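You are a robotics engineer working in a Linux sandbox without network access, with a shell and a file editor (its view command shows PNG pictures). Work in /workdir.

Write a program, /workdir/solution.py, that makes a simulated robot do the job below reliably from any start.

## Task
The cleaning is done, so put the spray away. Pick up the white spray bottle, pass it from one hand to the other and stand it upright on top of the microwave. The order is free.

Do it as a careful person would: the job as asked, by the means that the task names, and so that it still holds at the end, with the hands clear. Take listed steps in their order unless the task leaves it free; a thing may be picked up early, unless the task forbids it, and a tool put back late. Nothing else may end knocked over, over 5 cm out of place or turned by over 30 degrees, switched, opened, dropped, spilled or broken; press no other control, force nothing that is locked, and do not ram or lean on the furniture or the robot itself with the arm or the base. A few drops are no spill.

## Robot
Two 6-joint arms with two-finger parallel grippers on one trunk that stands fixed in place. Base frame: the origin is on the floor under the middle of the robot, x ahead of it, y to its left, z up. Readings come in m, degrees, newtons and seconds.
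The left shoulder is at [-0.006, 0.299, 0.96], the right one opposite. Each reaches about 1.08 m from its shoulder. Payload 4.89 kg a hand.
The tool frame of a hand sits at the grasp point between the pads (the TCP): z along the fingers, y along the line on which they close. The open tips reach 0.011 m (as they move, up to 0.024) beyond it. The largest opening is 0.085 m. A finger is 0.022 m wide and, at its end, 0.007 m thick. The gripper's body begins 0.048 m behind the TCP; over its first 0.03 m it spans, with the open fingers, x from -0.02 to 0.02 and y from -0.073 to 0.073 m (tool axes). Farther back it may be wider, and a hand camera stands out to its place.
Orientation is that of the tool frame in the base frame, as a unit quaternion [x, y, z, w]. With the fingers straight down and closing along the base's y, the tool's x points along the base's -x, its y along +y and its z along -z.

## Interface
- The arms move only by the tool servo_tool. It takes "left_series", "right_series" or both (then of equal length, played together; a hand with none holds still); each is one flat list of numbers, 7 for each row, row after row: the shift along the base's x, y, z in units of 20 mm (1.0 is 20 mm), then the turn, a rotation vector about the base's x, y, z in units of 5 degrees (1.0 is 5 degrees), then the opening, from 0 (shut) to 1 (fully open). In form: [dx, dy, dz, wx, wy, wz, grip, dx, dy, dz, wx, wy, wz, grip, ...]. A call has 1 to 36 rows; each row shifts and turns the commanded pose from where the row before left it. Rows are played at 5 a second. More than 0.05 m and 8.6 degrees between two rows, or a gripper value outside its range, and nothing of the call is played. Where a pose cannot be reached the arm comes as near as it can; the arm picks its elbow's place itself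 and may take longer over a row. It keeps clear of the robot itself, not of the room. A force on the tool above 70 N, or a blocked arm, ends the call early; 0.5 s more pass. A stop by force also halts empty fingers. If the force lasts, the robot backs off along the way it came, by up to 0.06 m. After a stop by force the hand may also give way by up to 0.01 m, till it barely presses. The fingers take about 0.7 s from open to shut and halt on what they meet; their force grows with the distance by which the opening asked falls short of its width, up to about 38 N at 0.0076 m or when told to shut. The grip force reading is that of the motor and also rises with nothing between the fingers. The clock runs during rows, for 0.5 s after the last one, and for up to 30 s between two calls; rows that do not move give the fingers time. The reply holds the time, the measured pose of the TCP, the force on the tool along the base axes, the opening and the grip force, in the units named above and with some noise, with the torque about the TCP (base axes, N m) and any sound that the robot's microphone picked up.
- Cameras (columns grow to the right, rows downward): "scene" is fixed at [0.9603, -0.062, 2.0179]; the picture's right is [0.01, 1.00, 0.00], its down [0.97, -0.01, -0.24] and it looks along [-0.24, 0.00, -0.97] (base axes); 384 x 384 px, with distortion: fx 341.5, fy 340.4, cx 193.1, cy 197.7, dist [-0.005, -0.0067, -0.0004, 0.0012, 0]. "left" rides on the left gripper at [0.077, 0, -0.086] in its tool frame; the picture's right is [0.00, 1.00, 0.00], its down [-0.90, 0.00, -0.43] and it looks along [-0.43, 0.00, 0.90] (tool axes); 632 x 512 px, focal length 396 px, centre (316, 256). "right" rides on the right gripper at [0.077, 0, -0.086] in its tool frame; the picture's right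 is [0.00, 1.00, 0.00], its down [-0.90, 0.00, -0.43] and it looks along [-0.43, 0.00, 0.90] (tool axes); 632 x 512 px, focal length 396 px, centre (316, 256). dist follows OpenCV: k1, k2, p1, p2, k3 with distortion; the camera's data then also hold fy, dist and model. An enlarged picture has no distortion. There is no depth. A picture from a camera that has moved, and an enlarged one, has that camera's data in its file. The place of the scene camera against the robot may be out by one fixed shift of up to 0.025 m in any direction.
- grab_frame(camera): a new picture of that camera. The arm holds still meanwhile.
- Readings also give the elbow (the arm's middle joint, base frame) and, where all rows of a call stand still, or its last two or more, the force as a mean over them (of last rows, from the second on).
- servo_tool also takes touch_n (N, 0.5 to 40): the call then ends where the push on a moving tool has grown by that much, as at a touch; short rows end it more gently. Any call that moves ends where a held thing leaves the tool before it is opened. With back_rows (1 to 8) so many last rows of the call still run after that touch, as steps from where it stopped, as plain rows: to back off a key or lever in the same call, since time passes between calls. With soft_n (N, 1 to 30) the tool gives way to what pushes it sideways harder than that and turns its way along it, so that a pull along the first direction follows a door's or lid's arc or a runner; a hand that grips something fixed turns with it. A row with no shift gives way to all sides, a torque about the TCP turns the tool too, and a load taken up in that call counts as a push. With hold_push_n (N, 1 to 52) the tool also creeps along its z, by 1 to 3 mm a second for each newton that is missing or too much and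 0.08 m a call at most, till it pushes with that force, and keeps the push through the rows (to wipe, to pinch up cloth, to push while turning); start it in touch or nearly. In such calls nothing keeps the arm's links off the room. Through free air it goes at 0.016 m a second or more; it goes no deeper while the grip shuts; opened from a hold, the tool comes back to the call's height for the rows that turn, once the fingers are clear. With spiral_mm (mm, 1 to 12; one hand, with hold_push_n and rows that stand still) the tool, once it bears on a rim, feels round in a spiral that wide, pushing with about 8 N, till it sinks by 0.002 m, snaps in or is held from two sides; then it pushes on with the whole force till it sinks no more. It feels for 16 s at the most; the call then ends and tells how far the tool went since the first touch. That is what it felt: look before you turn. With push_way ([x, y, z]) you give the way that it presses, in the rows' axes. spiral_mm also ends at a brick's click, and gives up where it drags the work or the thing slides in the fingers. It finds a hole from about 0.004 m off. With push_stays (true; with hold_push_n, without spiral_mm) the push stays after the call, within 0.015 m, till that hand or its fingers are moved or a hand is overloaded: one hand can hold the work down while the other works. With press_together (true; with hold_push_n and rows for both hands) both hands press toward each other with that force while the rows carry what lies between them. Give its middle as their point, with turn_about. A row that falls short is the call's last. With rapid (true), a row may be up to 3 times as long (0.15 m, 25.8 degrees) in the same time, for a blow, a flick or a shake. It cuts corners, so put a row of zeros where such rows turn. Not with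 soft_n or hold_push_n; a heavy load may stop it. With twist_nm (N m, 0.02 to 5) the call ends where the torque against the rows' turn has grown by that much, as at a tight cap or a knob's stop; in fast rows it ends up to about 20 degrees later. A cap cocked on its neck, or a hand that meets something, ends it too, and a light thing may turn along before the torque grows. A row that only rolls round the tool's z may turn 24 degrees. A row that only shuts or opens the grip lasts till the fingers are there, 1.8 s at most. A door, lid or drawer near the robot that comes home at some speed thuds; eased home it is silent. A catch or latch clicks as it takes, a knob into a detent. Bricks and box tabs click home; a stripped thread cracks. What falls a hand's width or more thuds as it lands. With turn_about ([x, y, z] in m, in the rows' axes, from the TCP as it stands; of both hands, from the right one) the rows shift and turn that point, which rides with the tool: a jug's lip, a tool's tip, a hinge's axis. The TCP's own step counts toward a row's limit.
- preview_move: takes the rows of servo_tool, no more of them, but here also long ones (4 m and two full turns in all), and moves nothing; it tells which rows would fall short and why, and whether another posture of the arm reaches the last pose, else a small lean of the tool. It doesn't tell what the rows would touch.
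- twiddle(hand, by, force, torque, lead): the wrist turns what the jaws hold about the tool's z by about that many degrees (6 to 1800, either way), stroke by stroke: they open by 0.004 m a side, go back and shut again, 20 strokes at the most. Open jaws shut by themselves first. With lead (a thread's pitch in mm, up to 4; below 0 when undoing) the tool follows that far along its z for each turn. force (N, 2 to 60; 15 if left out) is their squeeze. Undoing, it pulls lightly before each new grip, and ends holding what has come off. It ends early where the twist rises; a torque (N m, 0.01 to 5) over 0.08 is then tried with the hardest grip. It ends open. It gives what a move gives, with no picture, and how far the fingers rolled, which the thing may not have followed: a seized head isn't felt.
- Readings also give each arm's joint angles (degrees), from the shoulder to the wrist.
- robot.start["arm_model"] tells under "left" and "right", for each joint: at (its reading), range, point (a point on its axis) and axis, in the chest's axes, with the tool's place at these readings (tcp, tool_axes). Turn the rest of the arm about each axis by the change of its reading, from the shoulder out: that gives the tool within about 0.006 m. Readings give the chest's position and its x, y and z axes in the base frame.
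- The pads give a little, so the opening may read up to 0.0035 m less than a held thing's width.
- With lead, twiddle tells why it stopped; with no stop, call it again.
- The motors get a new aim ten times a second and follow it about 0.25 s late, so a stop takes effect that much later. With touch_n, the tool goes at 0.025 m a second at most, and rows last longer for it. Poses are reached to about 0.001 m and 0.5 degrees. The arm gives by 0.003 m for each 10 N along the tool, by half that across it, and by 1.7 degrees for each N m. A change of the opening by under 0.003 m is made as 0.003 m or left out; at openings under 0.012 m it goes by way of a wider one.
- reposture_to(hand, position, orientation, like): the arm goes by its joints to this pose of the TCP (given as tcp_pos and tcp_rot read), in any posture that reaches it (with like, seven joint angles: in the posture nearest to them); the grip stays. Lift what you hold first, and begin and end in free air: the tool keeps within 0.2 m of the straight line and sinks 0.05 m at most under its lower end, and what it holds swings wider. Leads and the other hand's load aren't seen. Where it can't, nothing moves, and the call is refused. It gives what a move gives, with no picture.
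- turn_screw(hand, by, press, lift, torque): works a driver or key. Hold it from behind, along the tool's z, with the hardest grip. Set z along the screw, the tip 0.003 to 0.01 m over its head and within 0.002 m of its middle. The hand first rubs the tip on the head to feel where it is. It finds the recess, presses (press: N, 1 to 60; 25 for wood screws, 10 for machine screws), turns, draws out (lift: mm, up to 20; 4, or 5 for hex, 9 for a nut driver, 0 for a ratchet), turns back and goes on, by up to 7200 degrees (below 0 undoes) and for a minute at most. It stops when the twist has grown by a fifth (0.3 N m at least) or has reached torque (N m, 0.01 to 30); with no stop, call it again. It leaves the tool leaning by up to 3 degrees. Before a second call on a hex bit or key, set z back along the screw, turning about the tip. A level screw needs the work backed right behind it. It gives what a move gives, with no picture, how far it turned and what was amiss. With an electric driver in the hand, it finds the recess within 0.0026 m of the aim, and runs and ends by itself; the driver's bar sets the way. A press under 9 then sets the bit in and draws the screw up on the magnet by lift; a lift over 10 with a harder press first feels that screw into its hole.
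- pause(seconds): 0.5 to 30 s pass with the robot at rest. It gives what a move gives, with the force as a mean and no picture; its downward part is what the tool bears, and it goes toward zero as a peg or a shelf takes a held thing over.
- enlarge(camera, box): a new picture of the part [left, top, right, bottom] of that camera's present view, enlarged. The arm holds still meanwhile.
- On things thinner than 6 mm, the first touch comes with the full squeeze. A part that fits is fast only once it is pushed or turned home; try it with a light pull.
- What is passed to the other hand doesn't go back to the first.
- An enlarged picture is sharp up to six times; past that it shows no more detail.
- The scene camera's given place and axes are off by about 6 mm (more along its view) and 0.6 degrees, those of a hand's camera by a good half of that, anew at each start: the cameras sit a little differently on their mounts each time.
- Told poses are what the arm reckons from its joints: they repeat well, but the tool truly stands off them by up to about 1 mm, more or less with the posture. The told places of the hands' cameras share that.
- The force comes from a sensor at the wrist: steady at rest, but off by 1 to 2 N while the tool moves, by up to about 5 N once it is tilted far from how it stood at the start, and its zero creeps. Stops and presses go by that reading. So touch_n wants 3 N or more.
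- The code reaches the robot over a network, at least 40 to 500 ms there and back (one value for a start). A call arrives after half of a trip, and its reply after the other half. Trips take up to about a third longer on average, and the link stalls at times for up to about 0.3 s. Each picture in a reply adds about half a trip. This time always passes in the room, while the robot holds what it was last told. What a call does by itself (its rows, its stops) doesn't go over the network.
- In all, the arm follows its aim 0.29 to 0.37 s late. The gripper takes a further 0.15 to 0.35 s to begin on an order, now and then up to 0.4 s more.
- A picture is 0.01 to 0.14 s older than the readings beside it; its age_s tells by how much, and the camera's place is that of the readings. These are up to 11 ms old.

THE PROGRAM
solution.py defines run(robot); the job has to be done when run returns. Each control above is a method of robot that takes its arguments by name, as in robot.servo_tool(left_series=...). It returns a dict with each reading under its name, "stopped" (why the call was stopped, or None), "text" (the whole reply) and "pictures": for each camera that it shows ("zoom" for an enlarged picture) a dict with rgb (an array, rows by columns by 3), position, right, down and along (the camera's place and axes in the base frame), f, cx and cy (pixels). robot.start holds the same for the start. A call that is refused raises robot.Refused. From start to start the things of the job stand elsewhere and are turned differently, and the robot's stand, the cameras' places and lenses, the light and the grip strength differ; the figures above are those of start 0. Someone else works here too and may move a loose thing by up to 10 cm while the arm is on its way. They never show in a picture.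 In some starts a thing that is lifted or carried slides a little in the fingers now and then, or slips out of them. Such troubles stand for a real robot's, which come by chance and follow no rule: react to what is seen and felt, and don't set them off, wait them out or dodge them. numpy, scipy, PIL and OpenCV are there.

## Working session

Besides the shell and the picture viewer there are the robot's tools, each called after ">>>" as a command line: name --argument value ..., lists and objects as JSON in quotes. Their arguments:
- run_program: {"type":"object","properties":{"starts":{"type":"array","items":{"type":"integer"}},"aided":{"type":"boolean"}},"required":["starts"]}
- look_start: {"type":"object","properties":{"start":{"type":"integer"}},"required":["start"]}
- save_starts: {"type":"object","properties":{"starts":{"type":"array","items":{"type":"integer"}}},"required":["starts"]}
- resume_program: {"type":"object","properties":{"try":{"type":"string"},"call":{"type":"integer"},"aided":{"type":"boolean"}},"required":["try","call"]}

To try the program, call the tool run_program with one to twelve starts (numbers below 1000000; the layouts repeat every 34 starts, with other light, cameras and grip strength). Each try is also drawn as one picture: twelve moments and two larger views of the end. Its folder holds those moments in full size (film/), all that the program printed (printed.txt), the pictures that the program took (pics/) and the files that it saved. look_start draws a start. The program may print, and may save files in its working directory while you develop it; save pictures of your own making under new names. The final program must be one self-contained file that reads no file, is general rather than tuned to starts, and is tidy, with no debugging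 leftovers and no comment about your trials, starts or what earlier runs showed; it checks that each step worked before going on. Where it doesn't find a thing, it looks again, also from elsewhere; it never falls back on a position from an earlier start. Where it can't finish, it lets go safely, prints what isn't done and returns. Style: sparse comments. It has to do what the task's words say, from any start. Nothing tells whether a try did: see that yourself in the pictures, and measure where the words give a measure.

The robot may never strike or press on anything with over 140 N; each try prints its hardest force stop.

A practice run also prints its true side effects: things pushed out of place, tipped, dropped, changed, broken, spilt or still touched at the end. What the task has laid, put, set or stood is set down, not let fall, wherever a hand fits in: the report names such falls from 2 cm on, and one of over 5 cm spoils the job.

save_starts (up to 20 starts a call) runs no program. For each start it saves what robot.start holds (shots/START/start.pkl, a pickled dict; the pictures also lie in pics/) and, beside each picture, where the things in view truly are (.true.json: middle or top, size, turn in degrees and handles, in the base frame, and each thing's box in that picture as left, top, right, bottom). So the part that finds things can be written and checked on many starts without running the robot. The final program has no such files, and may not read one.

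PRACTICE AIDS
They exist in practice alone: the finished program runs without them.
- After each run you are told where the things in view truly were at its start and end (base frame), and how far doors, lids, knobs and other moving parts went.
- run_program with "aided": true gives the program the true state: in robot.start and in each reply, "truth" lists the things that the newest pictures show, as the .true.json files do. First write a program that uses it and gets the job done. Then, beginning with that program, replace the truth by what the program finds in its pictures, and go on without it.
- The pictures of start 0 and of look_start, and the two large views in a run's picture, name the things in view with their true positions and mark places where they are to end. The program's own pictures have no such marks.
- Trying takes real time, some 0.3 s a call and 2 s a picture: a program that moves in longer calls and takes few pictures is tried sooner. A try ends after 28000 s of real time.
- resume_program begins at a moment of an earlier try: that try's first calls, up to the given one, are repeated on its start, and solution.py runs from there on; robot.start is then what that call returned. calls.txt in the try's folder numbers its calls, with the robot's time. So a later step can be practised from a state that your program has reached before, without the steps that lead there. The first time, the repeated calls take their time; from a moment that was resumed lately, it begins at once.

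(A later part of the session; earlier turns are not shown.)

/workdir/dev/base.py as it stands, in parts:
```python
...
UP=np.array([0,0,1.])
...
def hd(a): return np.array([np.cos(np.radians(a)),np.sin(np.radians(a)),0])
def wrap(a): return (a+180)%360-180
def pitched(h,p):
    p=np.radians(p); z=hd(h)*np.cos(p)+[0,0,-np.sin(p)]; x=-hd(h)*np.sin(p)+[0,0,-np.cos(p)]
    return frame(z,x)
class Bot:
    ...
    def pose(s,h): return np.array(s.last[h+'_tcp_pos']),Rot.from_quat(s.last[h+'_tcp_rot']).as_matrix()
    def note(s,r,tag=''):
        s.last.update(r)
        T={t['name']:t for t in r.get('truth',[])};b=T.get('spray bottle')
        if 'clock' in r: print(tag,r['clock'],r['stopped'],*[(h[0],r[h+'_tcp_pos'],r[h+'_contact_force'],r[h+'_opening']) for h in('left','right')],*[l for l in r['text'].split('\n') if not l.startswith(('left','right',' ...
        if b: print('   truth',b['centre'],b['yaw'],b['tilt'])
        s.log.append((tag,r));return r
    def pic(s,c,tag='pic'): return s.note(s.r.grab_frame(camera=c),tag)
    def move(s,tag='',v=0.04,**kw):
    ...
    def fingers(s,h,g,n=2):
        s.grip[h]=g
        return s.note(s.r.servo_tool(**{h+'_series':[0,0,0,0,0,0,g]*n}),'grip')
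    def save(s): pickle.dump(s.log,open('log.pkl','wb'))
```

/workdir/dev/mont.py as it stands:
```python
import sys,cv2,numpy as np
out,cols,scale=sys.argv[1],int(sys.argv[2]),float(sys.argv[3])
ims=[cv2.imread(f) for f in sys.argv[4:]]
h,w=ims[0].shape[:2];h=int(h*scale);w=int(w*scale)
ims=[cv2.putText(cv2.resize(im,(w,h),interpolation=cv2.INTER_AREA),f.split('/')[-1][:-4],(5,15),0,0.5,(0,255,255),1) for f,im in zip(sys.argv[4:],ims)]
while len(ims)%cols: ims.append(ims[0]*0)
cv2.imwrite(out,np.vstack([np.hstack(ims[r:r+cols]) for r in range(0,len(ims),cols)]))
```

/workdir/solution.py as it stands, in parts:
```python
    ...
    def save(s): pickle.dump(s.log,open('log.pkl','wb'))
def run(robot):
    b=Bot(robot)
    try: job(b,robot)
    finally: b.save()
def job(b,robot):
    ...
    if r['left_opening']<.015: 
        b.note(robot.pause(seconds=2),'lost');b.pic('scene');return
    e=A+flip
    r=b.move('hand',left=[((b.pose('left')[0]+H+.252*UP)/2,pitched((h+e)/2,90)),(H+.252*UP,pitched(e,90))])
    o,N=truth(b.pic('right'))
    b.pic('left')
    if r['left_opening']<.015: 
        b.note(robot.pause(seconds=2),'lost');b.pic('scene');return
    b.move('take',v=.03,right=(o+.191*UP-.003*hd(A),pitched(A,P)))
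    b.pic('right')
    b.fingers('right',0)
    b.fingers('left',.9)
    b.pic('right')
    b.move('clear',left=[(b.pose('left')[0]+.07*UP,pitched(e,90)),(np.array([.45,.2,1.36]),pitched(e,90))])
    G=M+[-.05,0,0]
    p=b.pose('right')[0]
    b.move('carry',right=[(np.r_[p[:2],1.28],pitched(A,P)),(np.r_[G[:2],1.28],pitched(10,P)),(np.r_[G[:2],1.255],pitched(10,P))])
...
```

```bash
cd /workdir; P=runs/004_start1/pics; ls $P/*.png | xargs -n1 basename | tr '\n' ' '; python3 dev/mont.py dev/a.png 3 0.75 $(ls $P/*_right.png | tail -6) ; python3 - <<'E'
import pickle
for t,r in pickle.load(open('runs/004_start1/log.pkl','rb')):
    if 'clock' in r: print(t,r['clock'],r['right_contact_force'],r['right_wrist_torque'],r['right_finger_force'],r['right_joint angles'],r['left_contact_force'],r['left_wrist_torque'])
E
```

```text
000_left.png 000_right.png 000_scene.png 002_left.png 003_right.png 006_left.png 008_left.png 012_left.png 015_right.png 016_left.png 018_right.png 022_right.png 026_right.png 032_right.png 033_scene.png start 0.0 [0.0, 0.0, 0.0] [0.0, 0.0, 0.0] 0.0 [5.2, -15.0, 0.0, 83.0, 68.1, 90.0, 5.2] [0.0, 0.0, 0.0] [0.0, 0.0, 0.0]
above 3.2 [-0.1, -1.1, -1.3] [0.13, -0.15, -0.03] 0.2 [22.7, -11.5, 0.0, 135.9, 203.6, 72.9, -3.2] [0.1, -0.1, 0.0] [0.0, 0.0, -0.02]
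near 5.7 [0.6, -0.5, -1.2] [0.1, -0.12, -0.01] 0.1 [22.6, -11.5, 0.0, 135.9, 203.7, 72.8, -3.2] [0.0, -0.7, -0.3] [0.1, -0.02, 0.01]
at 8.1 [0.3, -0.8, -1.2] [0.1, -0.12, -0.01] 0.1 [22.6, -11.5, 0.0, 135.9, 203.7, 72.8, -3.2] [0.2, -0.1, -0.1] [0.02, 0.03, 0.01]
grip 10.7 [0.2, -0.8, -1.2] [0.1, -0.12, -0.03] 0.1 [22.6, -11.5, 0.0, 135.9, 203.7, 72.8, -3.2] [0.7, 0.5, 0.1] [0.0, 0.02, 0.02]
lift 13.0 [0.3, -1.0, -1.5] [0.14, -0.16, 0.01] 0.0 [22.6, -11.5, 0.0, 135.9, 203.7, 72.8, -3.2] [-0.1, -0.3, -8.3] [0.06, 0.0, 0.0]
hand 17.0 [0.1, -0.8, -1.3] [0.11, -0.13, -0.04] 0.0 [22.6, -11.5, 0.0, 136.0, 203.7, 72.8, -3.2] [0.0, 0.0, -8.3] [-0.01, 0.02, 0.0]
take 20.1 [0.0, -1.0, -0.8] [0.08, -0.09, -0.03] 0.0 [29.4, 11.4, 0.0, 113.3, 204.6, 79.4, -1.7] [0.3, 0.0, -7.9] [-0.02, 0.07, 0.01]
grip 22.8 [1.7, -2.5, -1.3] [0.11, -0.13, -0.17] 28.4 [29.5, 11.4, 0.0, 113.3, 204.7, 79.8, -1.5] [-1.7, 1.6, -8.5] [0.14, 0.1, 0.09]
grip 24.7 [-0.1, -0.5, -2.5] [0.02, -0.03, -0.07] 28.9 [29.4, 11.5, 0.0, 113.3, 204.6, 79.7, -1.6] [0.5, -0.7, 0.0] [0.11, 0.07, 0.01]
clear 27.6 [0.5, -0.7, -3.1] [0.08, -0.1, -0.02] 28.9 [29.5, 11.5, 0.0, 113.3, 204.6, 79.7, -1.6] [0.2, 0.0, -0.3] [0.01, 0.02, 0.0]
carry 31.1 [0.2, -0.4, -8.2] [0.01, -0.05, -0.05] 29.3 [6.5, 20.4, 0.0, 93.7, 194.2, 86.6, -0.6] [-0.3, -0.3, 0.1] [0.04, -0.03, 0.0]
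down 34.7 [0.1, -0.5, -4.8] [0.03, -0.11, -0.01] 28.6 [6.5, 22.6, 0.0, 96.5, 199.5, 86.5, -0.6] [-0.4, 0.1, -0.1] [-0.02, -0.05, 0.0]
pause 36.0 [0.2, -0.4, -5.5] [0.12, -0.09, 0.0] 28.8 [6.5, 22.5, 0.0, 96.4, 198.9, 86.5, -0.8] [0.0, 0.0, -0.5] [0.0, 0.01, 0.0]
grip 37.9 [0.7, -0.8, -0.6] [0.03, -0.14, 0.01] 0.0 [6.5, 22.5, 0.0, 96.5, 199.2, 86.5, -0.8] [0.2, 0.0, -0.5] [-0.01, 0.03, 0.0]
back 40.2 [0.8, -0.5, -1.0] [0.04, -0.2, -0.03] 0.2 [4.3, -5.8, 0.0, 124.5, 198.4, 84.3, -1.3] [-0.1, -0.2, -0.2] [0.01, -0.02, 0.02]
```

View /workdir/dev/a.png

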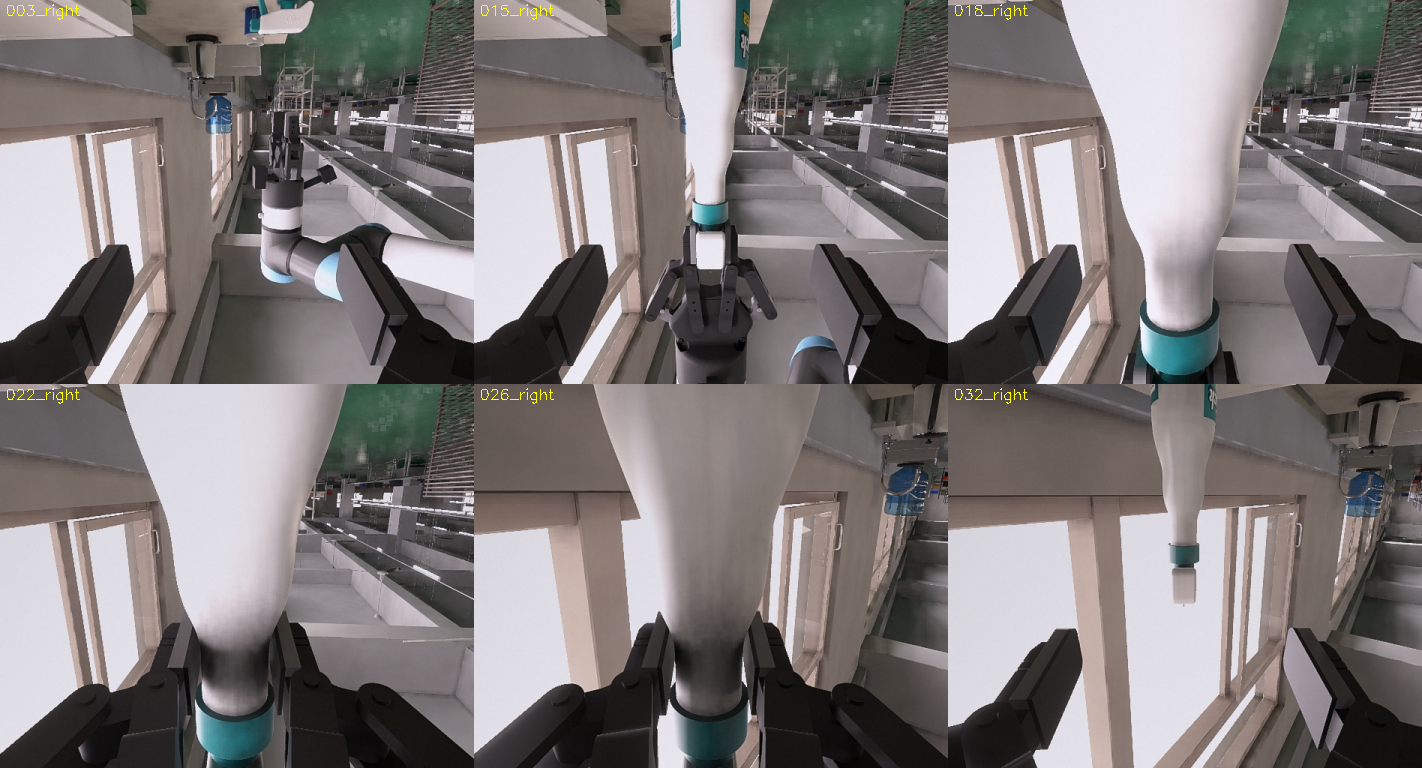

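```bash
cd /workdir; python3 - <<'E'
s=open('dev/base.py').read()
s=s.replace("print(tag,r['clock']","s.say(tag,r['clock']").replace("print('   truth'","s.say('   truth'")
s=s.replace("    def save(s):","    def say(s,*a): print(*a,file=open('trace.txt','a'))\n    def save(s):")
open('dev/base.py','w').write(s)
j=open('solution.py').read()
j=j[j.index('def run(robot)'):]
open('dev/job1.py','w').write(j)
j=j.replace("""    b.move('take',""","""    for z in (.13,.14,.15,.16,.17,.178,.184,.19,.196,.202,.208):
        b.move('take',v=.03,right=(o+z*UP-.003*hd(A),pitched(A,0)))
        r=b.fingers('right',0);print(z,r['right_opening'],r['right_contact_force'],r['right_tcp_pos'][2]-o[2])
        b.fingers('right',.9)
    b.move('take',""")
open('solution.py','w').write(s+j)
E
```

```text
(no output)
```

>>> run_program --starts '[1]' --aided true

```text
start 1: the program ran to its end; ended at 102 s after 60 calls; force stops 0; side effects: none; picture: runs/005_start1/film.png
truly, at the start (base frame, m): spray bottle middle [0.701, 0.289, 0.895], turned 125.0 degrees; microwave top top [0.85, -0.186, 1.03], turned -135.0 degrees; microwave power dial middle [0.581, -0.162, 0.954], turned to 180.0 degrees (shut 0.0, open 180.0)
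truly, at the end (base frame, m): spray bottle middle [0.807, -0.186, 1.165], turned -170.0 degrees; microwave power dial middle [0.581, -0.162, 0.954], turned to 180.0 degrees (shut 0.0, open 180.0); microwave timer dial middle [0.581, -0.162, 0.857], turned to 0.0 degrees (shut 0.0, open 300.0); microwave door middle [0.763, -0.019, 0.901], turned to 0.0 degrees (shut 0.0, open 100.0)
truly, parts that move: microwave power dial turns from 0 (shut) to 180 (open) degrees: 180 at the start, 180 to 180 on the way, 180 at the end; spray bottle trigger turns from 0 (shut) to 20 (open) degrees: -0 at the start, -0 to -0 on the way, -0 at the end; microwave timer dial turns from 0 (shut) to 300 (open) degrees: 0 at the start, 0 to 0 on the way, 0 at the end; microwave door turns from 0 (shut) to 100 (open) degrees: 0 at the start, 0 to 0 on the way, 0 at the end; lunch box lid turns from 0 (shut) to 105 (open) degrees: -0 at the start, -0 to -0 on the way, -0 at the end; microwave turntable turns from 0 (shut) to 90 (open) degrees: 0 at the start, 0 to 0 on the way, 0 at the end
0.13 0.0512 [0.0, -0.7, -1.0] 0.12969999999999993
0.14 0.0476 [-0.4, -1.1, -0.9] 0.14019999999999988
0.15 0.044 [-0.3, -0.7, -1.0] 0.15060000000000007
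0.16 0.0405 [0.1, -1.1, -1.4] 0.15959999999999996
0.17 0.0368 [-0.1, -1.7, -1.3] 0.17049999999999987
0.178 0.034 [-0.5, -0.4, -1.5] 0.17809999999999993
0.184 0.0321 [-0.5, -0.6, -1.3] 0.18399999999999994
0.19 0.0304 [0.9, -1.7, -1.8] 0.1896
0.196 0.0295 [-0.2, -0.4, -1.5] 0.1955
0.202 0.0323 [-0.2, -0.3, -1.1] 0.20229999999999992
0.208 0.0328 [-0.3, -0.5, -1.6] 0.20879999999999987
```

```bash
cd /workdir; cat > dev/job1.py <<'E'
def run(robot):
    b=Bot(robot)
    try:
        for k in range(3):
            if job(b,robot): break
    finally: b.save()
def job(b,robot):
    def truth(r):
        T={t['name']:t for t in r['truth']}.get('spray bottle')
        if T is None: T={t['name']:t for t in b.pic('scene')['truth']}['spray bottle']
        b.tilt=T['tilt']
        N=wrap(T['yaw']+180);return np.array(T['centre'])-.0055*hd(N)-.135*UP,N
    def lost(w):
        b.note(robot.pause(seconds=1.5),'lost');truth(b.pic('scene'));print('lost',w,b.tilt);return b.tilt>20 or w=='carry'
    M=np.array({t['name']:t for t in robot.start['truth']}['microwave top']['top'])
    o,N=truth(b.last);b.grip['left']=1
    h=N if -110<N<150 else wrap(N+180)
    flip=0 if h==N else -180
    def within(p,r):
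        d=p[:2]-[.06,.42];return np.r_[[.06,.42]+d*min(1,r/np.linalg.norm(d)),p[2]]
    H=np.array([.55,.06,1.02]);A=40;P=10
    b.move('above',left=[((b.pose('left')[0]+within(o+.40*UP,.76))/2,pitched(h/2,90)),(within(o+.40*UP,.76),pitched(h,90))],right=(H+.19*UP-hd(A)*.16,pitched(A,P)))
    o,N=truth(b.pic('left'));h=h+wrap(N+flip-h)
    b.grip['left']=.8
    b.move('near',left=(within(o+.31*UP,.845),pitched(h,90)))
    o,N=truth(b.pic('left'));h=h+wrap(N+flip-h)
    b.move('at',v=.02,left=[(within(o+.295*UP,.855),pitched(h,90)),(o+.252*UP,pitched(h,90))])
    b.pic('left')
    b.fingers('left',0)
    r=b.move('lift',v=.025,left=(within(o+.39*UP,.79),pitched(h,90)))
    if r['left_opening']<.015: return lost('lift')
    e=A+flip
    r=b.move('hand',left=[((b.pose('left')[0]+H+.252*UP)/2,pitched((h+e)/2,90)),(H+.252*UP,pitched(e,90))])
    if r['left_opening']<.015: return lost('hand')
    o,N=truth(b.pic('right'))
    b.move('take',v=.03,right=(o+.194*UP-.003*hd(A),pitched(A,P)))
    b.fingers('right',0)
    b.fingers('left',.9)
    b.move('clear',left=[(b.pose('left')[0]+.07*UP,pitched(e,90)),(np.array([.45,.2,1.36]),pitched(e,90))])
    G=M+[-.05,0,0]
    p=b.pose('right')[0]
    r=b.move('carry',right=[(np.r_[p[:2],1.28],pitched(A,P)),(np.r_[G[:2],1.28],pitched(10,P)),(np.r_[G[:2],1.255],pitched(10,P))])
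    if r['right_opening']<.015: return lost('carry')
    b.pic('right')
    b.move('down',v=.004,right=(np.r_[G[:2],1.20],pitched(10,P)),touch_n=6)
    b.fingers('right',1)
    b.move('back',right=(b.pose('right')[0]-.2*hd(10)+.03*UP,pitched(10,P)))
    b.pic('right');b.pic('scene')
    return True
E
cat dev/base.py dev/job1.py > solution.py
cat > dev/summ.py <<'E'
import pickle,sys,numpy as np
from scipy.spatial.transform import Rotation as Rot
for d in sys.argv[1:]:
    out=[];c0=None
    for t,r in pickle.load(open(d+'/log.pkl','rb')):
        b={x['name']:x for x in r.get('truth',[])}.get('spray bottle')
        if 'clock' not in r or not b: continue
        c=np.array(b['centre']);s=t
        if t in('start','above','near','at'):
            if c0 is not None and np.linalg.norm(c-c0)>.003: s+=f'[MOVED {np.round((c-c0)*1000)} yaw {b["yaw"]-y0}]'
            c0=c;y0=b['yaw']
        elif t in('lift','hand','take'): s+=f"({(r['left_tcp_pos'][2]-c[2])*1000:.0f},{b['tilt']})"
        elif t in('clear','carry','down'): s+=f"({(r['right_tcp_pos'][2]-c[2])*1000:.0f},{b['tilt']},{r['right_opening']*1000:.0f})"
        elif t in('lost','back'): s+=f"({c},{b['tilt']})";c0=c;y0=b['yaw']
        if r['stopped'] and t!='down': s+='!'+r['stopped'][11:50]
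        if s!=t: out.append(s)
    print(d[5:],*out)
E
```

```text
(no output)
```

>>> run_program --starts '[2,3,4,5,6,7,8,9,10,11,12,13]' --aided true

```text
start 2: the program ran to its end; ended at 33 s after 21 calls; force stops 0; side effects: none; picture: runs/006_start2/film.png
truly, at the start (base frame, m): spray bottle middle [0.719, 0.142, 0.895], turned -166.0 degrees; microwave top top [0.85, -0.256, 1.03], turned -135.0 degrees; microwave power dial middle [0.581, -0.232, 0.954], turned to 180.0 degrees (shut 0.0, open 180.0)
truly, at the end (base frame, m): spray bottle middle [0.804, -0.254, 1.165], turned -170.0 degrees; microwave power dial middle [0.581, -0.232, 0.954], turned to 180.0 degrees (shut 0.0, open 180.0); microwave door middle [0.763, -0.089, 0.901], turned to 0.0 degrees (shut 0.0, open 100.0)
truly, parts that move: microwave power dial turns from 0 (shut) to 180 (open) degrees: 180 at the start, 180 to 180 on the way, 180 at the end; spray bottle trigger turns from 0 (shut) to 20 (open) degrees: -0 at the start, -0 to -0 on the way, -0 at the end; microwave door turns from 0 (shut) to 100 (open) degrees: 0 at the start, 0 to 0 on the way, 0 at the end; lunch box lid turns from 0 (shut) to 105 (open) degrees: -0 at the start, -0 to -0 on the way, -0 at the end; microwave timer dial turns from 0 (shut) to 300 (open) degrees: 0 at the start, 0 to 0 on the way, 0 at the end; microwave turntable turns from 0 (shut) to 90 (open) degrees: 0 at the start, 0 to 0 on the way, 0 at the end

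start 3: the program ran to its end; ended at 39 s after 21 calls; force stops 0; side effects: none; picture: runs/006_start3/film.png
truly, at the start (base frame, m): spray bottle middle [0.706, 0.233, 0.895], turned -32.0 degrees; microwave top top [0.886, -0.221, 1.03], turned -135.0 degrees; microwave power dial middle [0.617, -0.197, 0.954], turned to 180.0 degrees (shut 0.0, open 180.0)
truly, at the end (base frame, m): spray bottle middle [0.843, -0.22, 1.165], turned -170.0 degrees; microwave power dial middle [0.617, -0.197, 0.954], turned to 180.0 degrees (shut 0.0, open 180.0); microwave door middle [0.798, -0.054, 0.901], turned to 0.0 degrees (shut 0.0, open 100.0)
truly, parts that move: microwave power dial turns from 0 (shut) to 180 (open) degrees: 180 at the start, 180 to 180 on the way, 180 at the end; microwave door turns from 0 (shut) to 100 (open) degrees: 0 at the start, 0 to 0 on the way, 0 at the end; lunch box lid turns from 0 (shut) to 105 (open) degrees: -0 at the start, -0 to -0 on the way, -0 at the end; microwave timer dial turns from 0 (shut) to 300 (open) degrees: 0 at the start, 0 to 0 on the way, 0 at the end

start 4: the program ran to its end; ended at 39 s after 21 calls; force stops 0; side effects: none; picture: runs/006_start4/film.png
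truly, at the start (base frame, m): spray bottle middle [0.778, 0.158, 0.895], turned 66.0 degrees; microwave top top [0.85, -0.186, 1.03], turned -135.0 degrees
truly, at the end (base frame, m): spray bottle middle [0.806, -0.22, 1.165], turned -159.0 degrees; microwave top top [0.85, -0.186, 1.03], turned -135.0 degrees; spray bottle trigger middle [0.84, -0.207, 1.255], turned to -0.0 degrees (shut 0.0, open 20.0); microwave power dial middle [0.581, -0.162, 0.954], turned to 180.0 degrees (shut 0.0, open 180.0); microwave door middle [0.763, -0.019, 0.901], turned to 0.0 degrees (shut 0.0, open 100.0)
truly, parts that move: spray bottle trigger turns from 0 (shut) to 20 (open) degrees: -0 at the start, -0 to -0 on the way, -0 at the end; microwave door turns from 0 (shut) to 100 (open) degrees: 0 at the start, 0 to 0 on the way, 0 at the end; microwave power dial turns from 0 (shut) to 180 (open) degrees: 180 at the start, 180 to 180 on the way, 180 at the end; lunch box lid turns from 0 (shut) to 105 (open) degrees: -0 at the start, -0 to -0 on the way, -0 at the end; microwave timer dial turns from 0 (shut) to 300 (open) degrees: 0 at the start, 0 to 0 on the way, 0 at the end

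start 5: the program ran to its end; ended at 38 s after 21 calls; force stops 0; side effects: none; picture: runs/006_start5/film.png
truly, at the start (base frame, m): spray bottle middle [0.464, 0.148, 0.895], turned 47.0 degrees; microwave top top [0.815, -0.221, 1.03], turned -135.0 degrees; spray bottle trigger middle [0.439, 0.121, 0.985], turned to -0.0 degrees (shut 0.0, open 20.0); microwave power dial middle [0.546, -0.197, 0.954], turned to 180.0 degrees (shut 0.0, open 180.0); microwave timer dial middle [0.546, -0.197, 0.857], turned to 0.0 degrees (shut 0.0, open 300.0)
truly, at the end (base frame, m): spray bottle middle [0.773, -0.219, 1.165], turned -170.0 degrees; microwave power dial middle [0.546, -0.197, 0.954], turned to 180.0 degrees (shut 0.0, open 180.0); microwave door middle [0.728, -0.054, 0.901], turned to 0.0 degrees (shut 0.0, open 100.0)
truly, parts that move: spray bottle trigger turns from 0 (shut) to 20 (open) degrees: -0 at the start, -0 to -0 on the way, -0 at the end; microwave power dial turns from 0 (shut) to 180 (open) degrees: 180 at the start, 180 to 180 on the way, 180 at the end; microwave timer dial turns from 0 (shut) to 300 (open) degrees: 0 at the start, 0 to 0 on the way, 0 at the end; microwave door turns from 0 (shut) to 100 (open) degrees: 0 at the start, 0 to 0 on the way, 0 at the end

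start 6: the program ran to its end; ended at 44 s after 31 calls; force stops 0; side effects: none; picture: runs/006_start6/film.png
truly, at the start (base frame, m): spray bottle middle [0.834, 0.275, 0.895], turned -124.0 degrees; microwave top top [0.815, -0.221, 1.03], turned -135.0 degrees; microwave power dial middle [0.546, -0.197, 0.954], turned to 180.0 degrees (shut 0.0, open 180.0)
truly, at the end (base frame, m): spray bottle middle [0.777, -0.252, 1.165], turned -153.0 degrees; microwave top top [0.815, -0.221, 1.03], turned -135.0 degrees; spray bottle trigger middle [0.809, -0.236, 1.255], turned to -0.0 degrees (shut 0.0, open 20.0); microwave power dial middle [0.546, -0.197, 0.954], turned to 180.0 degrees (shut 0.0, open 180.0); microwave timer dial middle [0.546, -0.197, 0.857], turned to 0.0 degrees (shut 0.0, open 300.0); microwave door middle [0.728, -0.054, 0.901], turned to 0.0 degrees (shut 0.0, open 100.0)
truly, parts that move: microwave power dial turns from 0 (shut) to 180 (open) degrees: 180 at the start, 180 to 180 on the way, 180 at the end; spray bottle trigger turns from 0 (shut) to 20 (open) degrees: -0 at the start, -0 to -0 on the way, -0 at the end; lunch box lid turns from 0 (shut) to 105 (open) degrees: -0 at the start, -0 to -0 on the way, -0 at the end; microwave timer dial turns from 0 (shut) to 300 (open) degrees: 0 at the start, 0 to 0 on the way, 0 at the end; microwave door turns from 0 (shut) to 100 (open) degrees: 0 at the start, 0 to 0 on the way, 0 at the end
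lost lift 0

start 7: the program ran to its end; ended at 40 s after 21 calls; force stops 0; side effects: none; picture: runs/006_start7/film.png
truly, at the start (base frame, m): spray bottle middle [0.664, 0.12, 0.895], turned 37.0 degrees; microwave top top [0.815, -0.221, 1.03], turned -135.0 degrees; spray bottle trigger middle [0.635, 0.098, 0.985], turned to -0.0 degrees (shut 0.0, open 20.0)
truly, at the end (base frame, m): spray bottle middle [0.761, -0.21, 1.165], turned 179.0 degrees; spray bottle trigger middle [0.797, -0.21, 1.255], turned to -0.0 degrees (shut 0.0, open 20.0); microwave power dial middle [0.546, -0.197, 0.954], turned to 180.0 degrees (shut 0.0, open 180.0); microwave timer dial middle [0.546, -0.197, 0.857], turned to 0.0 degrees (shut 0.0, open 300.0); microwave door middle [0.728, -0.054, 0.901], turned to 0.0 degrees (shut 0.0, open 100.0)
truly, parts that move: spray bottle trigger turns from 0 (shut) to 20 (open) degrees: -0 at the start, -0 to -0 on the way, -0 at the end; microwave door turns from 0 (shut) to 100 (open) degrees: 0 at the start, 0 to 0 on the way, 0 at the end; microwave power dial turns from 0 (shut) to 180 (open) degrees: 180 at the start, 180 to 180 on the way, 180 at the end; microwave timer dial turns from 0 (shut) to 300 (open) degrees: 0 at the start, 0 to 0 on the way, 0 at the end; lunch box lid turns from 0 (shut) to 105 (open) degrees: -0 at the start, -0 to -0 on the way, -0 at the end; microwave turntable turns from 0 (shut) to 90 (open) degrees: 0 at the start, 0 to 0 on the way, 0 at the end

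start 8: the program ran to its end; ended at 35 s after 21 calls; force stops 0; side effects: none; picture: runs/006_start8/film.png
truly, at the start (base frame, m): spray bottle middle [0.635, 0.247, 0.895], turned 136.0 degrees; microwave top top [0.85, -0.186, 1.03], turned -135.0 degrees; microwave power dial middle [0.581, -0.162, 0.954], turned to 180.0 degrees (shut 0.0, open 180.0); spray bottle trigger middle [0.662, 0.222, 0.985], turned to -0.0 degrees (shut 0.0, open 20.0)
truly, at the end (base frame, m): spray bottle middle [0.805, -0.183, 1.165], turned -170.0 degrees; spray bottle trigger middle [0.841, -0.177, 1.255], turned to -0.0 degrees (shut 0.0, open 20.0); microwave power dial middle [0.581, -0.162, 0.954], turned to 180.0 degrees (shut 0.0, open 180.0); microwave timer dial middle [0.581, -0.162, 0.857], turned to 0.0 degrees (shut 0.0, open 300.0); microwave door middle [0.763, -0.019, 0.901], turned to 0.0 degrees (shut 0.0, open 100.0)
truly, parts that move: microwave power dial turns from 0 (shut) to 180 (open) degrees: 180 at the start, 180 to 180 on the way, 180 at the end; spray bottle trigger turns from 0 (shut) to 20 (open) degrees: -0 at the start, -0 to -0 on the way, -0 at the end; microwave door turns from 0 (shut) to 100 (open) degrees: 0 at the start, 0 to 0 on the way, 0 at the end; microwave timer dial turns from 0 (shut) to 300 (open) degrees: 0 at the start, 0 to 0 on the way, 0 at the end; lunch box lid turns from 0 (shut) to 105 (open) degrees: -0 at the start, -0 to -0 on the way, -0 at the end; microwave turntable turns from 0 (shut) to 90 (open) degrees: 0 at the start, 0 to 0 on the way, 0 at the end

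start 9: the program ran to its end; ended at 35 s after 21 calls; force stops 0; side effects: none; picture: runs/006_start9/film.png
truly, at the start (base frame, m): spray bottle middle [0.548, 0.199, 0.895], turned -82.0 degrees; microwave top top [0.815, -0.221, 1.03], turned -135.0 degrees; spray bottle trigger middle [0.543, 0.235, 0.985], turned to -0.0 degrees (shut 0.0, open 20.0); microwave power dial middle [0.546, -0.197, 0.954], turned to 180.0 degrees (shut 0.0, open 180.0)
truly, at the end (base frame, m): spray bottle middle [0.771, -0.223, 1.165], turned -170.0 degrees; microwave power dial middle [0.546, -0.197, 0.954], turned to 180.0 degrees (shut 0.0, open 180.0); microwave door middle [0.728, -0.054, 0.901], turned to 0.0 degrees (shut 0.0, open 100.0)
truly, parts that move: spray bottle trigger turns from 0 (shut) to 20 (open) degrees: -0 at the start, -0 to -0 on the way, -0 at the end; microwave power dial turns from 0 (shut) to 180 (open) degrees: 180 at the start, 180 to 180 on the way, 180 at the end; microwave door turns from 0 (shut) to 100 (open) degrees: 0 at the start, 0 to 0 on the way, 0 at the end; microwave timer dial turns from 0 (shut) to 300 (open) degrees: 0 at the start, 0 to 0 on the way, 0 at the end; lunch box lid turns from 0 (shut) to 105 (open) degrees: -0 at the start, -0 to -0 on the way, -0 at the end

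start 10: the program ran to its end; ended at 34 s after 21 calls; force stops 0; side effects: none; picture: runs/006_start10/film.png
truly, at the start (base frame, m): spray bottle middle [0.714, 0.283, 0.895], turned -67.0 degrees; microwave top top [0.85, -0.185, 1.03], turned -135.0 degrees; microwave power dial middle [0.581, -0.162, 0.954], turned to 180.0 degrees (shut 0.0, open 180.0)
truly, at the end (base frame, m): spray bottle middle [0.808, -0.184, 1.165], turned -170.0 degrees; microwave power dial middle [0.581, -0.162, 0.954], turned to 180.0 degrees (shut 0.0, open 180.0); microwave door middle [0.763, -0.019, 0.901], turned to 0.0 degrees (shut 0.0, open 100.0)
truly, parts that move: microwave power dial turns from 0 (shut) to 180 (open) degrees: 180 at the start, 180 to 180 on the way, 180 at the end; lunch box lid turns from 0 (shut) to 105 (open) degrees: -0 at the start, -0 to -0 on the way, -0 at the end; microwave door turns from 0 (shut) to 100 (open) degrees: 0 at the start, 0 to 0 on the way, 0 at the end; microwave timer dial turns from 0 (shut) to 300 (open) degrees: 0 at the start, 0 to 0 on the way, 0 at the end

start 11: the program ran to its end; ended at 32 s after 21 calls; force stops 0; side effects: none; picture: runs/006_start11/film.png
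truly, at the start (base frame, m): spray bottle middle [0.735, 0.1, 0.895], turned -113.0 degrees; microwave top top [0.815, -0.221, 1.03], turned -135.0 degrees; microwave power dial middle [0.546, -0.197, 0.954], turned to 180.0 degrees (shut 0.0, open 180.0); microwave timer dial middle [0.546, -0.197, 0.857], turned to 0.0 degrees (shut 0.0, open 300.0)
truly, at the end (base frame, m): spray bottle middle [0.773, -0.221, 1.165], turned -170.0 degrees; microwave power dial middle [0.546, -0.197, 0.954], turned to 180.0 degrees (shut 0.0, open 180.0); microwave timer dial middle [0.546, -0.197, 0.857], turned to 0.0 degrees (shut 0.0, open 300.0); microwave door middle [0.728, -0.054, 0.901], turned to 0.0 degrees (shut 0.0, open 100.0)
truly, parts that move: microwave power dial turns from 0 (shut) to 180 (open) degrees: 180 at the start, 180 to 180 on the way, 180 at the end; microwave timer dial turns from 0 (shut) to 300 (open) degrees: 0 at the start, 0 to 0 on the way, 0 at the end; spray bottle trigger turns from 0 (shut) to 20 (open) degrees: -0 at the start, -0 to -0 on the way, -0 at the end; microwave door turns from 0 (shut) to 100 (open) degrees: 0 at the start, 0 to 0 on the way, 0 at the end; lunch box lid turns from 0 (shut) to 105 (open) degrees: -0 at the start, -0 to -0 on the way, -0 at the end; microwave turntable turns from 0 (shut) to 90 (open) degrees: 0 at the start, 0 to 0 on the way, 0 at the end

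start 12: the program ran to its end; ended at 38 s after 30 calls; force stops 0; side effects: none; picture: runs/006_start12/film.png
truly, at the start (base frame, m): spray bottle middle [0.69, 0.093, 0.895], turned 136.0 degrees; microwave top top [0.85, -0.185, 1.03], turned -135.0 degrees; spray bottle trigger middle [0.716, 0.067, 0.985], turned to -0.0 degrees (shut 0.0, open 20.0)
truly, at the end (base frame, m): spray bottle middle [0.678, 0.097, 0.895], turned 135.0 degrees; microwave top top [0.85, -0.185, 1.03], turned -135.0 degrees; microwave door middle [0.763, -0.019, 0.901], turned to 0.0 degrees (shut 0.0, open 100.0); microwave power dial middle [0.581, -0.162, 0.954], turned to 180.0 degrees (shut 0.0, open 180.0); lunch box lid middle [0.797, 0.243, 0.827], turned to -0.0 degrees (shut 0.0, open 105.0); microwave timer dial middle [0.581, -0.162, 0.857], turned to 0.0 degrees (shut 0.0, open 300.0); mug middle [0.481, -0.007, 0.807], turned -135.0 degrees; lunch box middle [0.799, 0.241, 0.781], turned -135.0 degrees; microwave turntable middle [0.874, -0.142, 0.808], turned to 0.0 degrees (shut 0.0, open 90.0)
truly, parts that move: spray bottle trigger turns from 0 (shut) to 20 (open) degrees: -0 at the start, -0 to -0 on the way, -0 at the end; microwave door turns from 0 (shut) to 100 (open) degrees: 0 at the start, 0 to 0 on the way, 0 at the end; microwave power dial turns from 0 (shut) to 180 (open) degrees: 180 at the start, 180 to 180 on the way, 180 at the end; lunch box lid turns from 0 (shut) to 105 (open) degrees: -0 at the start, -0 to -0 on the way, -0 at the end; microwave timer dial turns from 0 (shut) to 300 (open) degrees: 0 at the start, 0 to 0 on the way, 0 at the end; microwave turntable turns from 0 (shut) to 90 (open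) degrees: 0 at the start, 0 to 0 on the way, 0 at the end
lost lift 0
lost lift 0
lost lift 0

start 13: the program ran to its end; ended at 36 s after 21 calls; force stops 0; side effects: none; picture: runs/006_start13/film.png
truly, at the start (base frame, m): spray bottle middle [0.711, 0.353, 0.895], turned 25.0 degrees; microwave top top [0.85, -0.186, 1.03], turned -135.0 degrees; microwave power dial middle [0.581, -0.162, 0.954], turned to 180.0 degrees (shut 0.0, open 180.0)
truly, at the end (base frame, m): spray bottle middle [0.794, -0.172, 1.165], turned 174.0 degrees; microwave top top [0.85, -0.186, 1.03], turned -135.0 degrees; spray bottle trigger middle [0.83, -0.176, 1.255], turned to -0.0 degrees (shut 0.0, open 20.0); microwave power dial middle [0.581, -0.162, 0.954], turned to 180.0 degrees (shut 0.0, open 180.0); microwave door middle [0.763, -0.019, 0.901], turned to 0.0 degrees (shut 0.0, open 100.0)
truly, parts that move: microwave power dial turns from 0 (shut) to 180 (open) degrees: 180 at the start, 180 to 180 on the way, 180 at the end; spray bottle trigger turns from 0 (shut) to 20 (open) degrees: -0 at the start, -0 to -0 on the way, -0 at the end; microwave timer dial turns from 0 (shut) to 300 (open) degrees: 0 at the start, 0 to 0 on the way, 0 at the end; lunch box lid turns from 0 (shut) to 105 (open) degrees: -0 at the start, -0 to -0 on the way, -0 at the end; microwave door turns from 0 (shut) to 100 (open) degrees: 0 at the start, 0 to 0 on the way, 0 at the end
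```

```bash
cd /workdir; python3 dev/summ.py runs/006_*
```

```text
006_start10 lift(117,0) hand(117,0) take(117,0) clear(59,0,30) carry(59,0,30) down(59,0,30) back([ 0.808 -0.184  1.165],0)
006_start11 lift(117,0) hand(117,0) take(117,0) clear(59,0,30) carry(59,0,30) down(59,0,30) back([ 0.773 -0.221  1.165],0)
006_start12 lift(221,0)!row 6 (left hand): the held thing left  lost([0.687 0.094 0.895],0) lift(221,0)!row 6 (left hand): the held thing left  lost([0.682 0.096 0.895],0) lift(222,0)!row 6 (left hand): the held thing left  lost([0.678 0.097 0.895],0)
006_start13 lift(118,1) hand(118,1) take(117,1) clear(59,1,30) carry(61,5,30) down(62,4,30) back([ 0.794 -0.172  1.165],0)
006_start2 lift(124,1) hand(124,1) take(124,1) clear(59,1,30) carry(59,1,30) down(60,1,30) back([ 0.804 -0.254  1.165],0)
006_start3 lift(117,0) hand(117,0) take(117,0) clear(58,0,30) carry(59,1,30) down(58,0,30) back([ 0.843 -0.22   1.165],0)
006_start4 lift(117,1) hand(123,1) take(123,1) clear(59,1,30) carry(62,3,30) down(62,3,30) back([ 0.806 -0.22   1.165],0)
006_start5 lift(118,0) hand(130,1) take(130,2) clear(58,2,30) carry(58,1,30) down(59,0,30) back([ 0.773 -0.219  1.165],0)
006_start6 lift(215,0)!row 5 (left hand): the held thing left  lost([0.829 0.273 0.895],0) lift(121,2) hand(121,2) take(121,2) clear(59,2,30) carry(63,6,30) down(63,6,30) back([ 0.777 -0.253  1.165],0)
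006_start7 lift(118,0) hand(128,0) take(128,0) clear(60,0,30) carry(62,3,30) down(62,2,30) back([ 0.761 -0.21   1.165],0)
006_start8 lift(117,1) hand(122,3) take(122,3) clear(58,2,30) carry(58,2,30) down(58,1,30) back([ 0.805 -0.183  1.165],0)
006_start9 lift(118,1) hand(117,1) take(117,1) clear(60,1,30) carry(60,1,30) down(60,1,30) back([ 0.771 -0.223  1.165],0)
```

```bash
cd /workdir; python3 - <<'E'
import pickle
for s,sl in ((6,slice(-10,None)),(13,slice(-10,None)),(12,slice(4,12))):
  print(s)
  for t,r in pickle.load(open(f'runs/006_start{s}/log.pkl','rb'))[sl]:
    b={x['name']:x for x in r.get('truth',[])}.get('spray bottle')
    h='right' if s!=12 else 'left'
    if 'clock' in r: print(t,r['clock'],*[r[h+k] for k in('_tcp_pos','_contact_force','_wrist_torque','_opening','_finger_force')],b and (b['centre'],b['yaw'],b['tilt']))
for s in range(2,14):
  L=pickle.load(open(f'runs/006_start{s}/log.pkl','rb'))
  print(s,[(r['left_opening'],r['left_finger_force'],r['right_finger_force']) for t,r in L if t=='grip'][:3])
E
python3 dev/mont.py dev/a.png 3 0.75 $(ls runs/006_start12/pics/*_left.png | sed -n 3,4p) $(ls runs/006_start6/pics/*_right.png | tail -3) $(ls runs/006_start13/pics/*_right.png | tail -2|head -1)
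```

```text
6
grip 29.7 [0.5447, 0.0564, 1.2101] [2.2, -4.3, 4.2] [-0.15, 0.41, 0.63] 0.03 22.1 ([0.551, 0.062, 1.151], -140.0, 2)
grip 31.3 [0.5446, 0.056, 1.2086] [2.4, -4.5, 2.6] [-0.26, 0.5, 0.68] 0.03 21.8 ([0.551, 0.062, 1.149], -140.0, 2)
clear 33.6 [0.5447, 0.0561, 1.2085] [2.3, -4.1, 2.6] [-0.29, 0.5, 0.62] 0.03 21.8 ([0.551, 0.062, 1.149], -140.0, 2)
carry 36.9 [0.765, -0.2212, 1.2563] [0.7, -6.2, -4.5] [0.1, 0.42, 0.98] 0.0296 22.0 ([0.772, -0.22, 1.193], -169.0, 6)
down 39.5 [0.7641, -0.221, 1.2314] [-1.5, -6.6, -0.7] [0.19, 0.21, 0.95] 0.0296 21.8 ([0.771, -0.22, 1.168], -168.0, 6)
grip 41.6 [0.7648, -0.2209, 1.2316] [-0.2, -7.1, 3.3] [0.14, 0.29, 0.98] 0.0848 0.1 ([0.774, -0.248, 1.166], -152.0, 2)
back 43.7 [0.5681, -0.2558, 1.2608] [0.3, -6.2, 2.5] [0.17, 0.27, 0.93] 0.0848 0.1 ([0.777, -0.253, 1.165], -153.0, 0)
13
grip 21.3 [0.5475, 0.0577, 1.2134] [-2.5, 1.1, 1.5] [-0.2, -0.02, 0.0] 0.03 42.7 ([0.554, 0.062, 1.154], -140.0, 1)
grip 23.1 [0.548, 0.0576, 1.2121] [-0.9, -0.9, -1.1] [-0.17, 0.1, 0.04] 0.03 42.4 ([0.555, 0.062, 1.153], -140.0, 1)
clear 25.4 [0.548, 0.0577, 1.2121] [-0.8, -0.3, -1.1] [-0.19, 0.11, -0.05] 0.03 42.8 ([0.555, 0.063, 1.153], -140.0, 1)
carry 28.8 [0.7997, -0.187, 1.2563] [-0.7, -1.1, -6.8] [-0.06, 0.17, 0.1] 0.0296 42.7 ([0.805, -0.187, 1.195], -169.0, 5)
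down 31.7 [0.7993, -0.1856, 1.229] [-1.0, -1.8, -3.0] [-0.14, 0.0, 0.09] 0.0296 42.5 ([0.805, -0.185, 1.167], -169.0, 4)
grip 33.6 [0.7997, -0.1857, 1.2294] [-0.7, -1.6, 1.5] [-0.07, 0.22, 0.15] 0.0852 0.2 ([0.794, -0.172, 1.165], 174.0, 0)
back 35.8 [0.6025, -0.2205, 1.259] [-0.3, -1.6, 0.7] [-0.05, 0.13, 0.16] 0.0852 0.1 ([0.794, -0.172, 1.165], 174.0, 0)
12
at 7.0 [0.6859, 0.0967, 1.0114] [0.0, 0.1, 0.5] [-0.02, -0.01, -0.01] 0.0684 0.0 ([0.69, 0.093, 0.895], 136.0, 0)
grip 9.2 [0.6857, 0.0967, 1.0115] [-0.5, -0.1, 0.3] [-0.04, 0.01, 0.01] 0.024 26.8 ([0.69, 0.093, 0.895], 136.0, 0)
lift 10.9 [0.6861, 0.0968, 1.116] [0.3, -0.2, -0.3] [0.01, 0.06, -0.04] 0.0 22.3 ([0.687, 0.094, 0.895], 136.0, 0)
lost 13.1 [0.6862, 0.0967, 1.1161] [0.1, -0.3, -0.4] [0.02, 0.04, -0.03] 0.0 22.0 ([0.687, 0.094, 0.895], 136.0, 0)
above 15.4 [0.6827, 0.0981, 1.1603] [0.1, -0.2, -0.2] [0.02, 0.02, -0.04] 0.0852 0.1 ([0.687, 0.094, 0.895], 136.0, 0)
2 [(0.0241, 43.1, 0.1), (0.0241, 42.8, 42.7), (0.0764, 0.1, 42.8)]
3 [(0.0239, 24.8, 0.1), (0.0239, 24.6, 24.8), (0.0764, 0.1, 24.4)]
4 [(0.0241, 26.5, 0.1), (0.0241, 26.4, 26.7), (0.0772, 0.0, 26.5)]
5 [(0.0241, 26.4, 0.0), (0.0241, 26.7, 27.2), (0.0773, 0.0, 27.1)]
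6 [(0.0241, 22.0, 0.0), (0.0241, 22.3, 0.0), (0.0241, 22.1, 22.1)]
7 [(0.024, 43.1, 0.0), (0.024, 42.9, 43.2), (0.0765, 0.0, 42.7)]
8 [(0.024, 20.7, 0.1), (0.024, 21.6, 20.8), (0.0768, 0.1, 21.2)]
9 [(0.0241, 21.7, 0.0), (0.0241, 21.9, 21.9), (0.0773, 0.0, 21.2)]
10 [(0.0239, 20.8, 0.2), (0.0239, 20.4, 20.3), (0.0768, 0.1, 20.8)]
11 [(0.0239, 42.4, 0.2), (0.0239, 43.2, 42.5), (0.0764, 0.1, 42.6)]
12 [(0.024, 26.8, 0.0), (0.024, 26.3, 0.2), (0.024, 26.7, 0.1)]
13 [(0.024, 42.8, 0.1), (0.024, 42.9, 42.7), (0.0764, 0.1, 42.4)]
```

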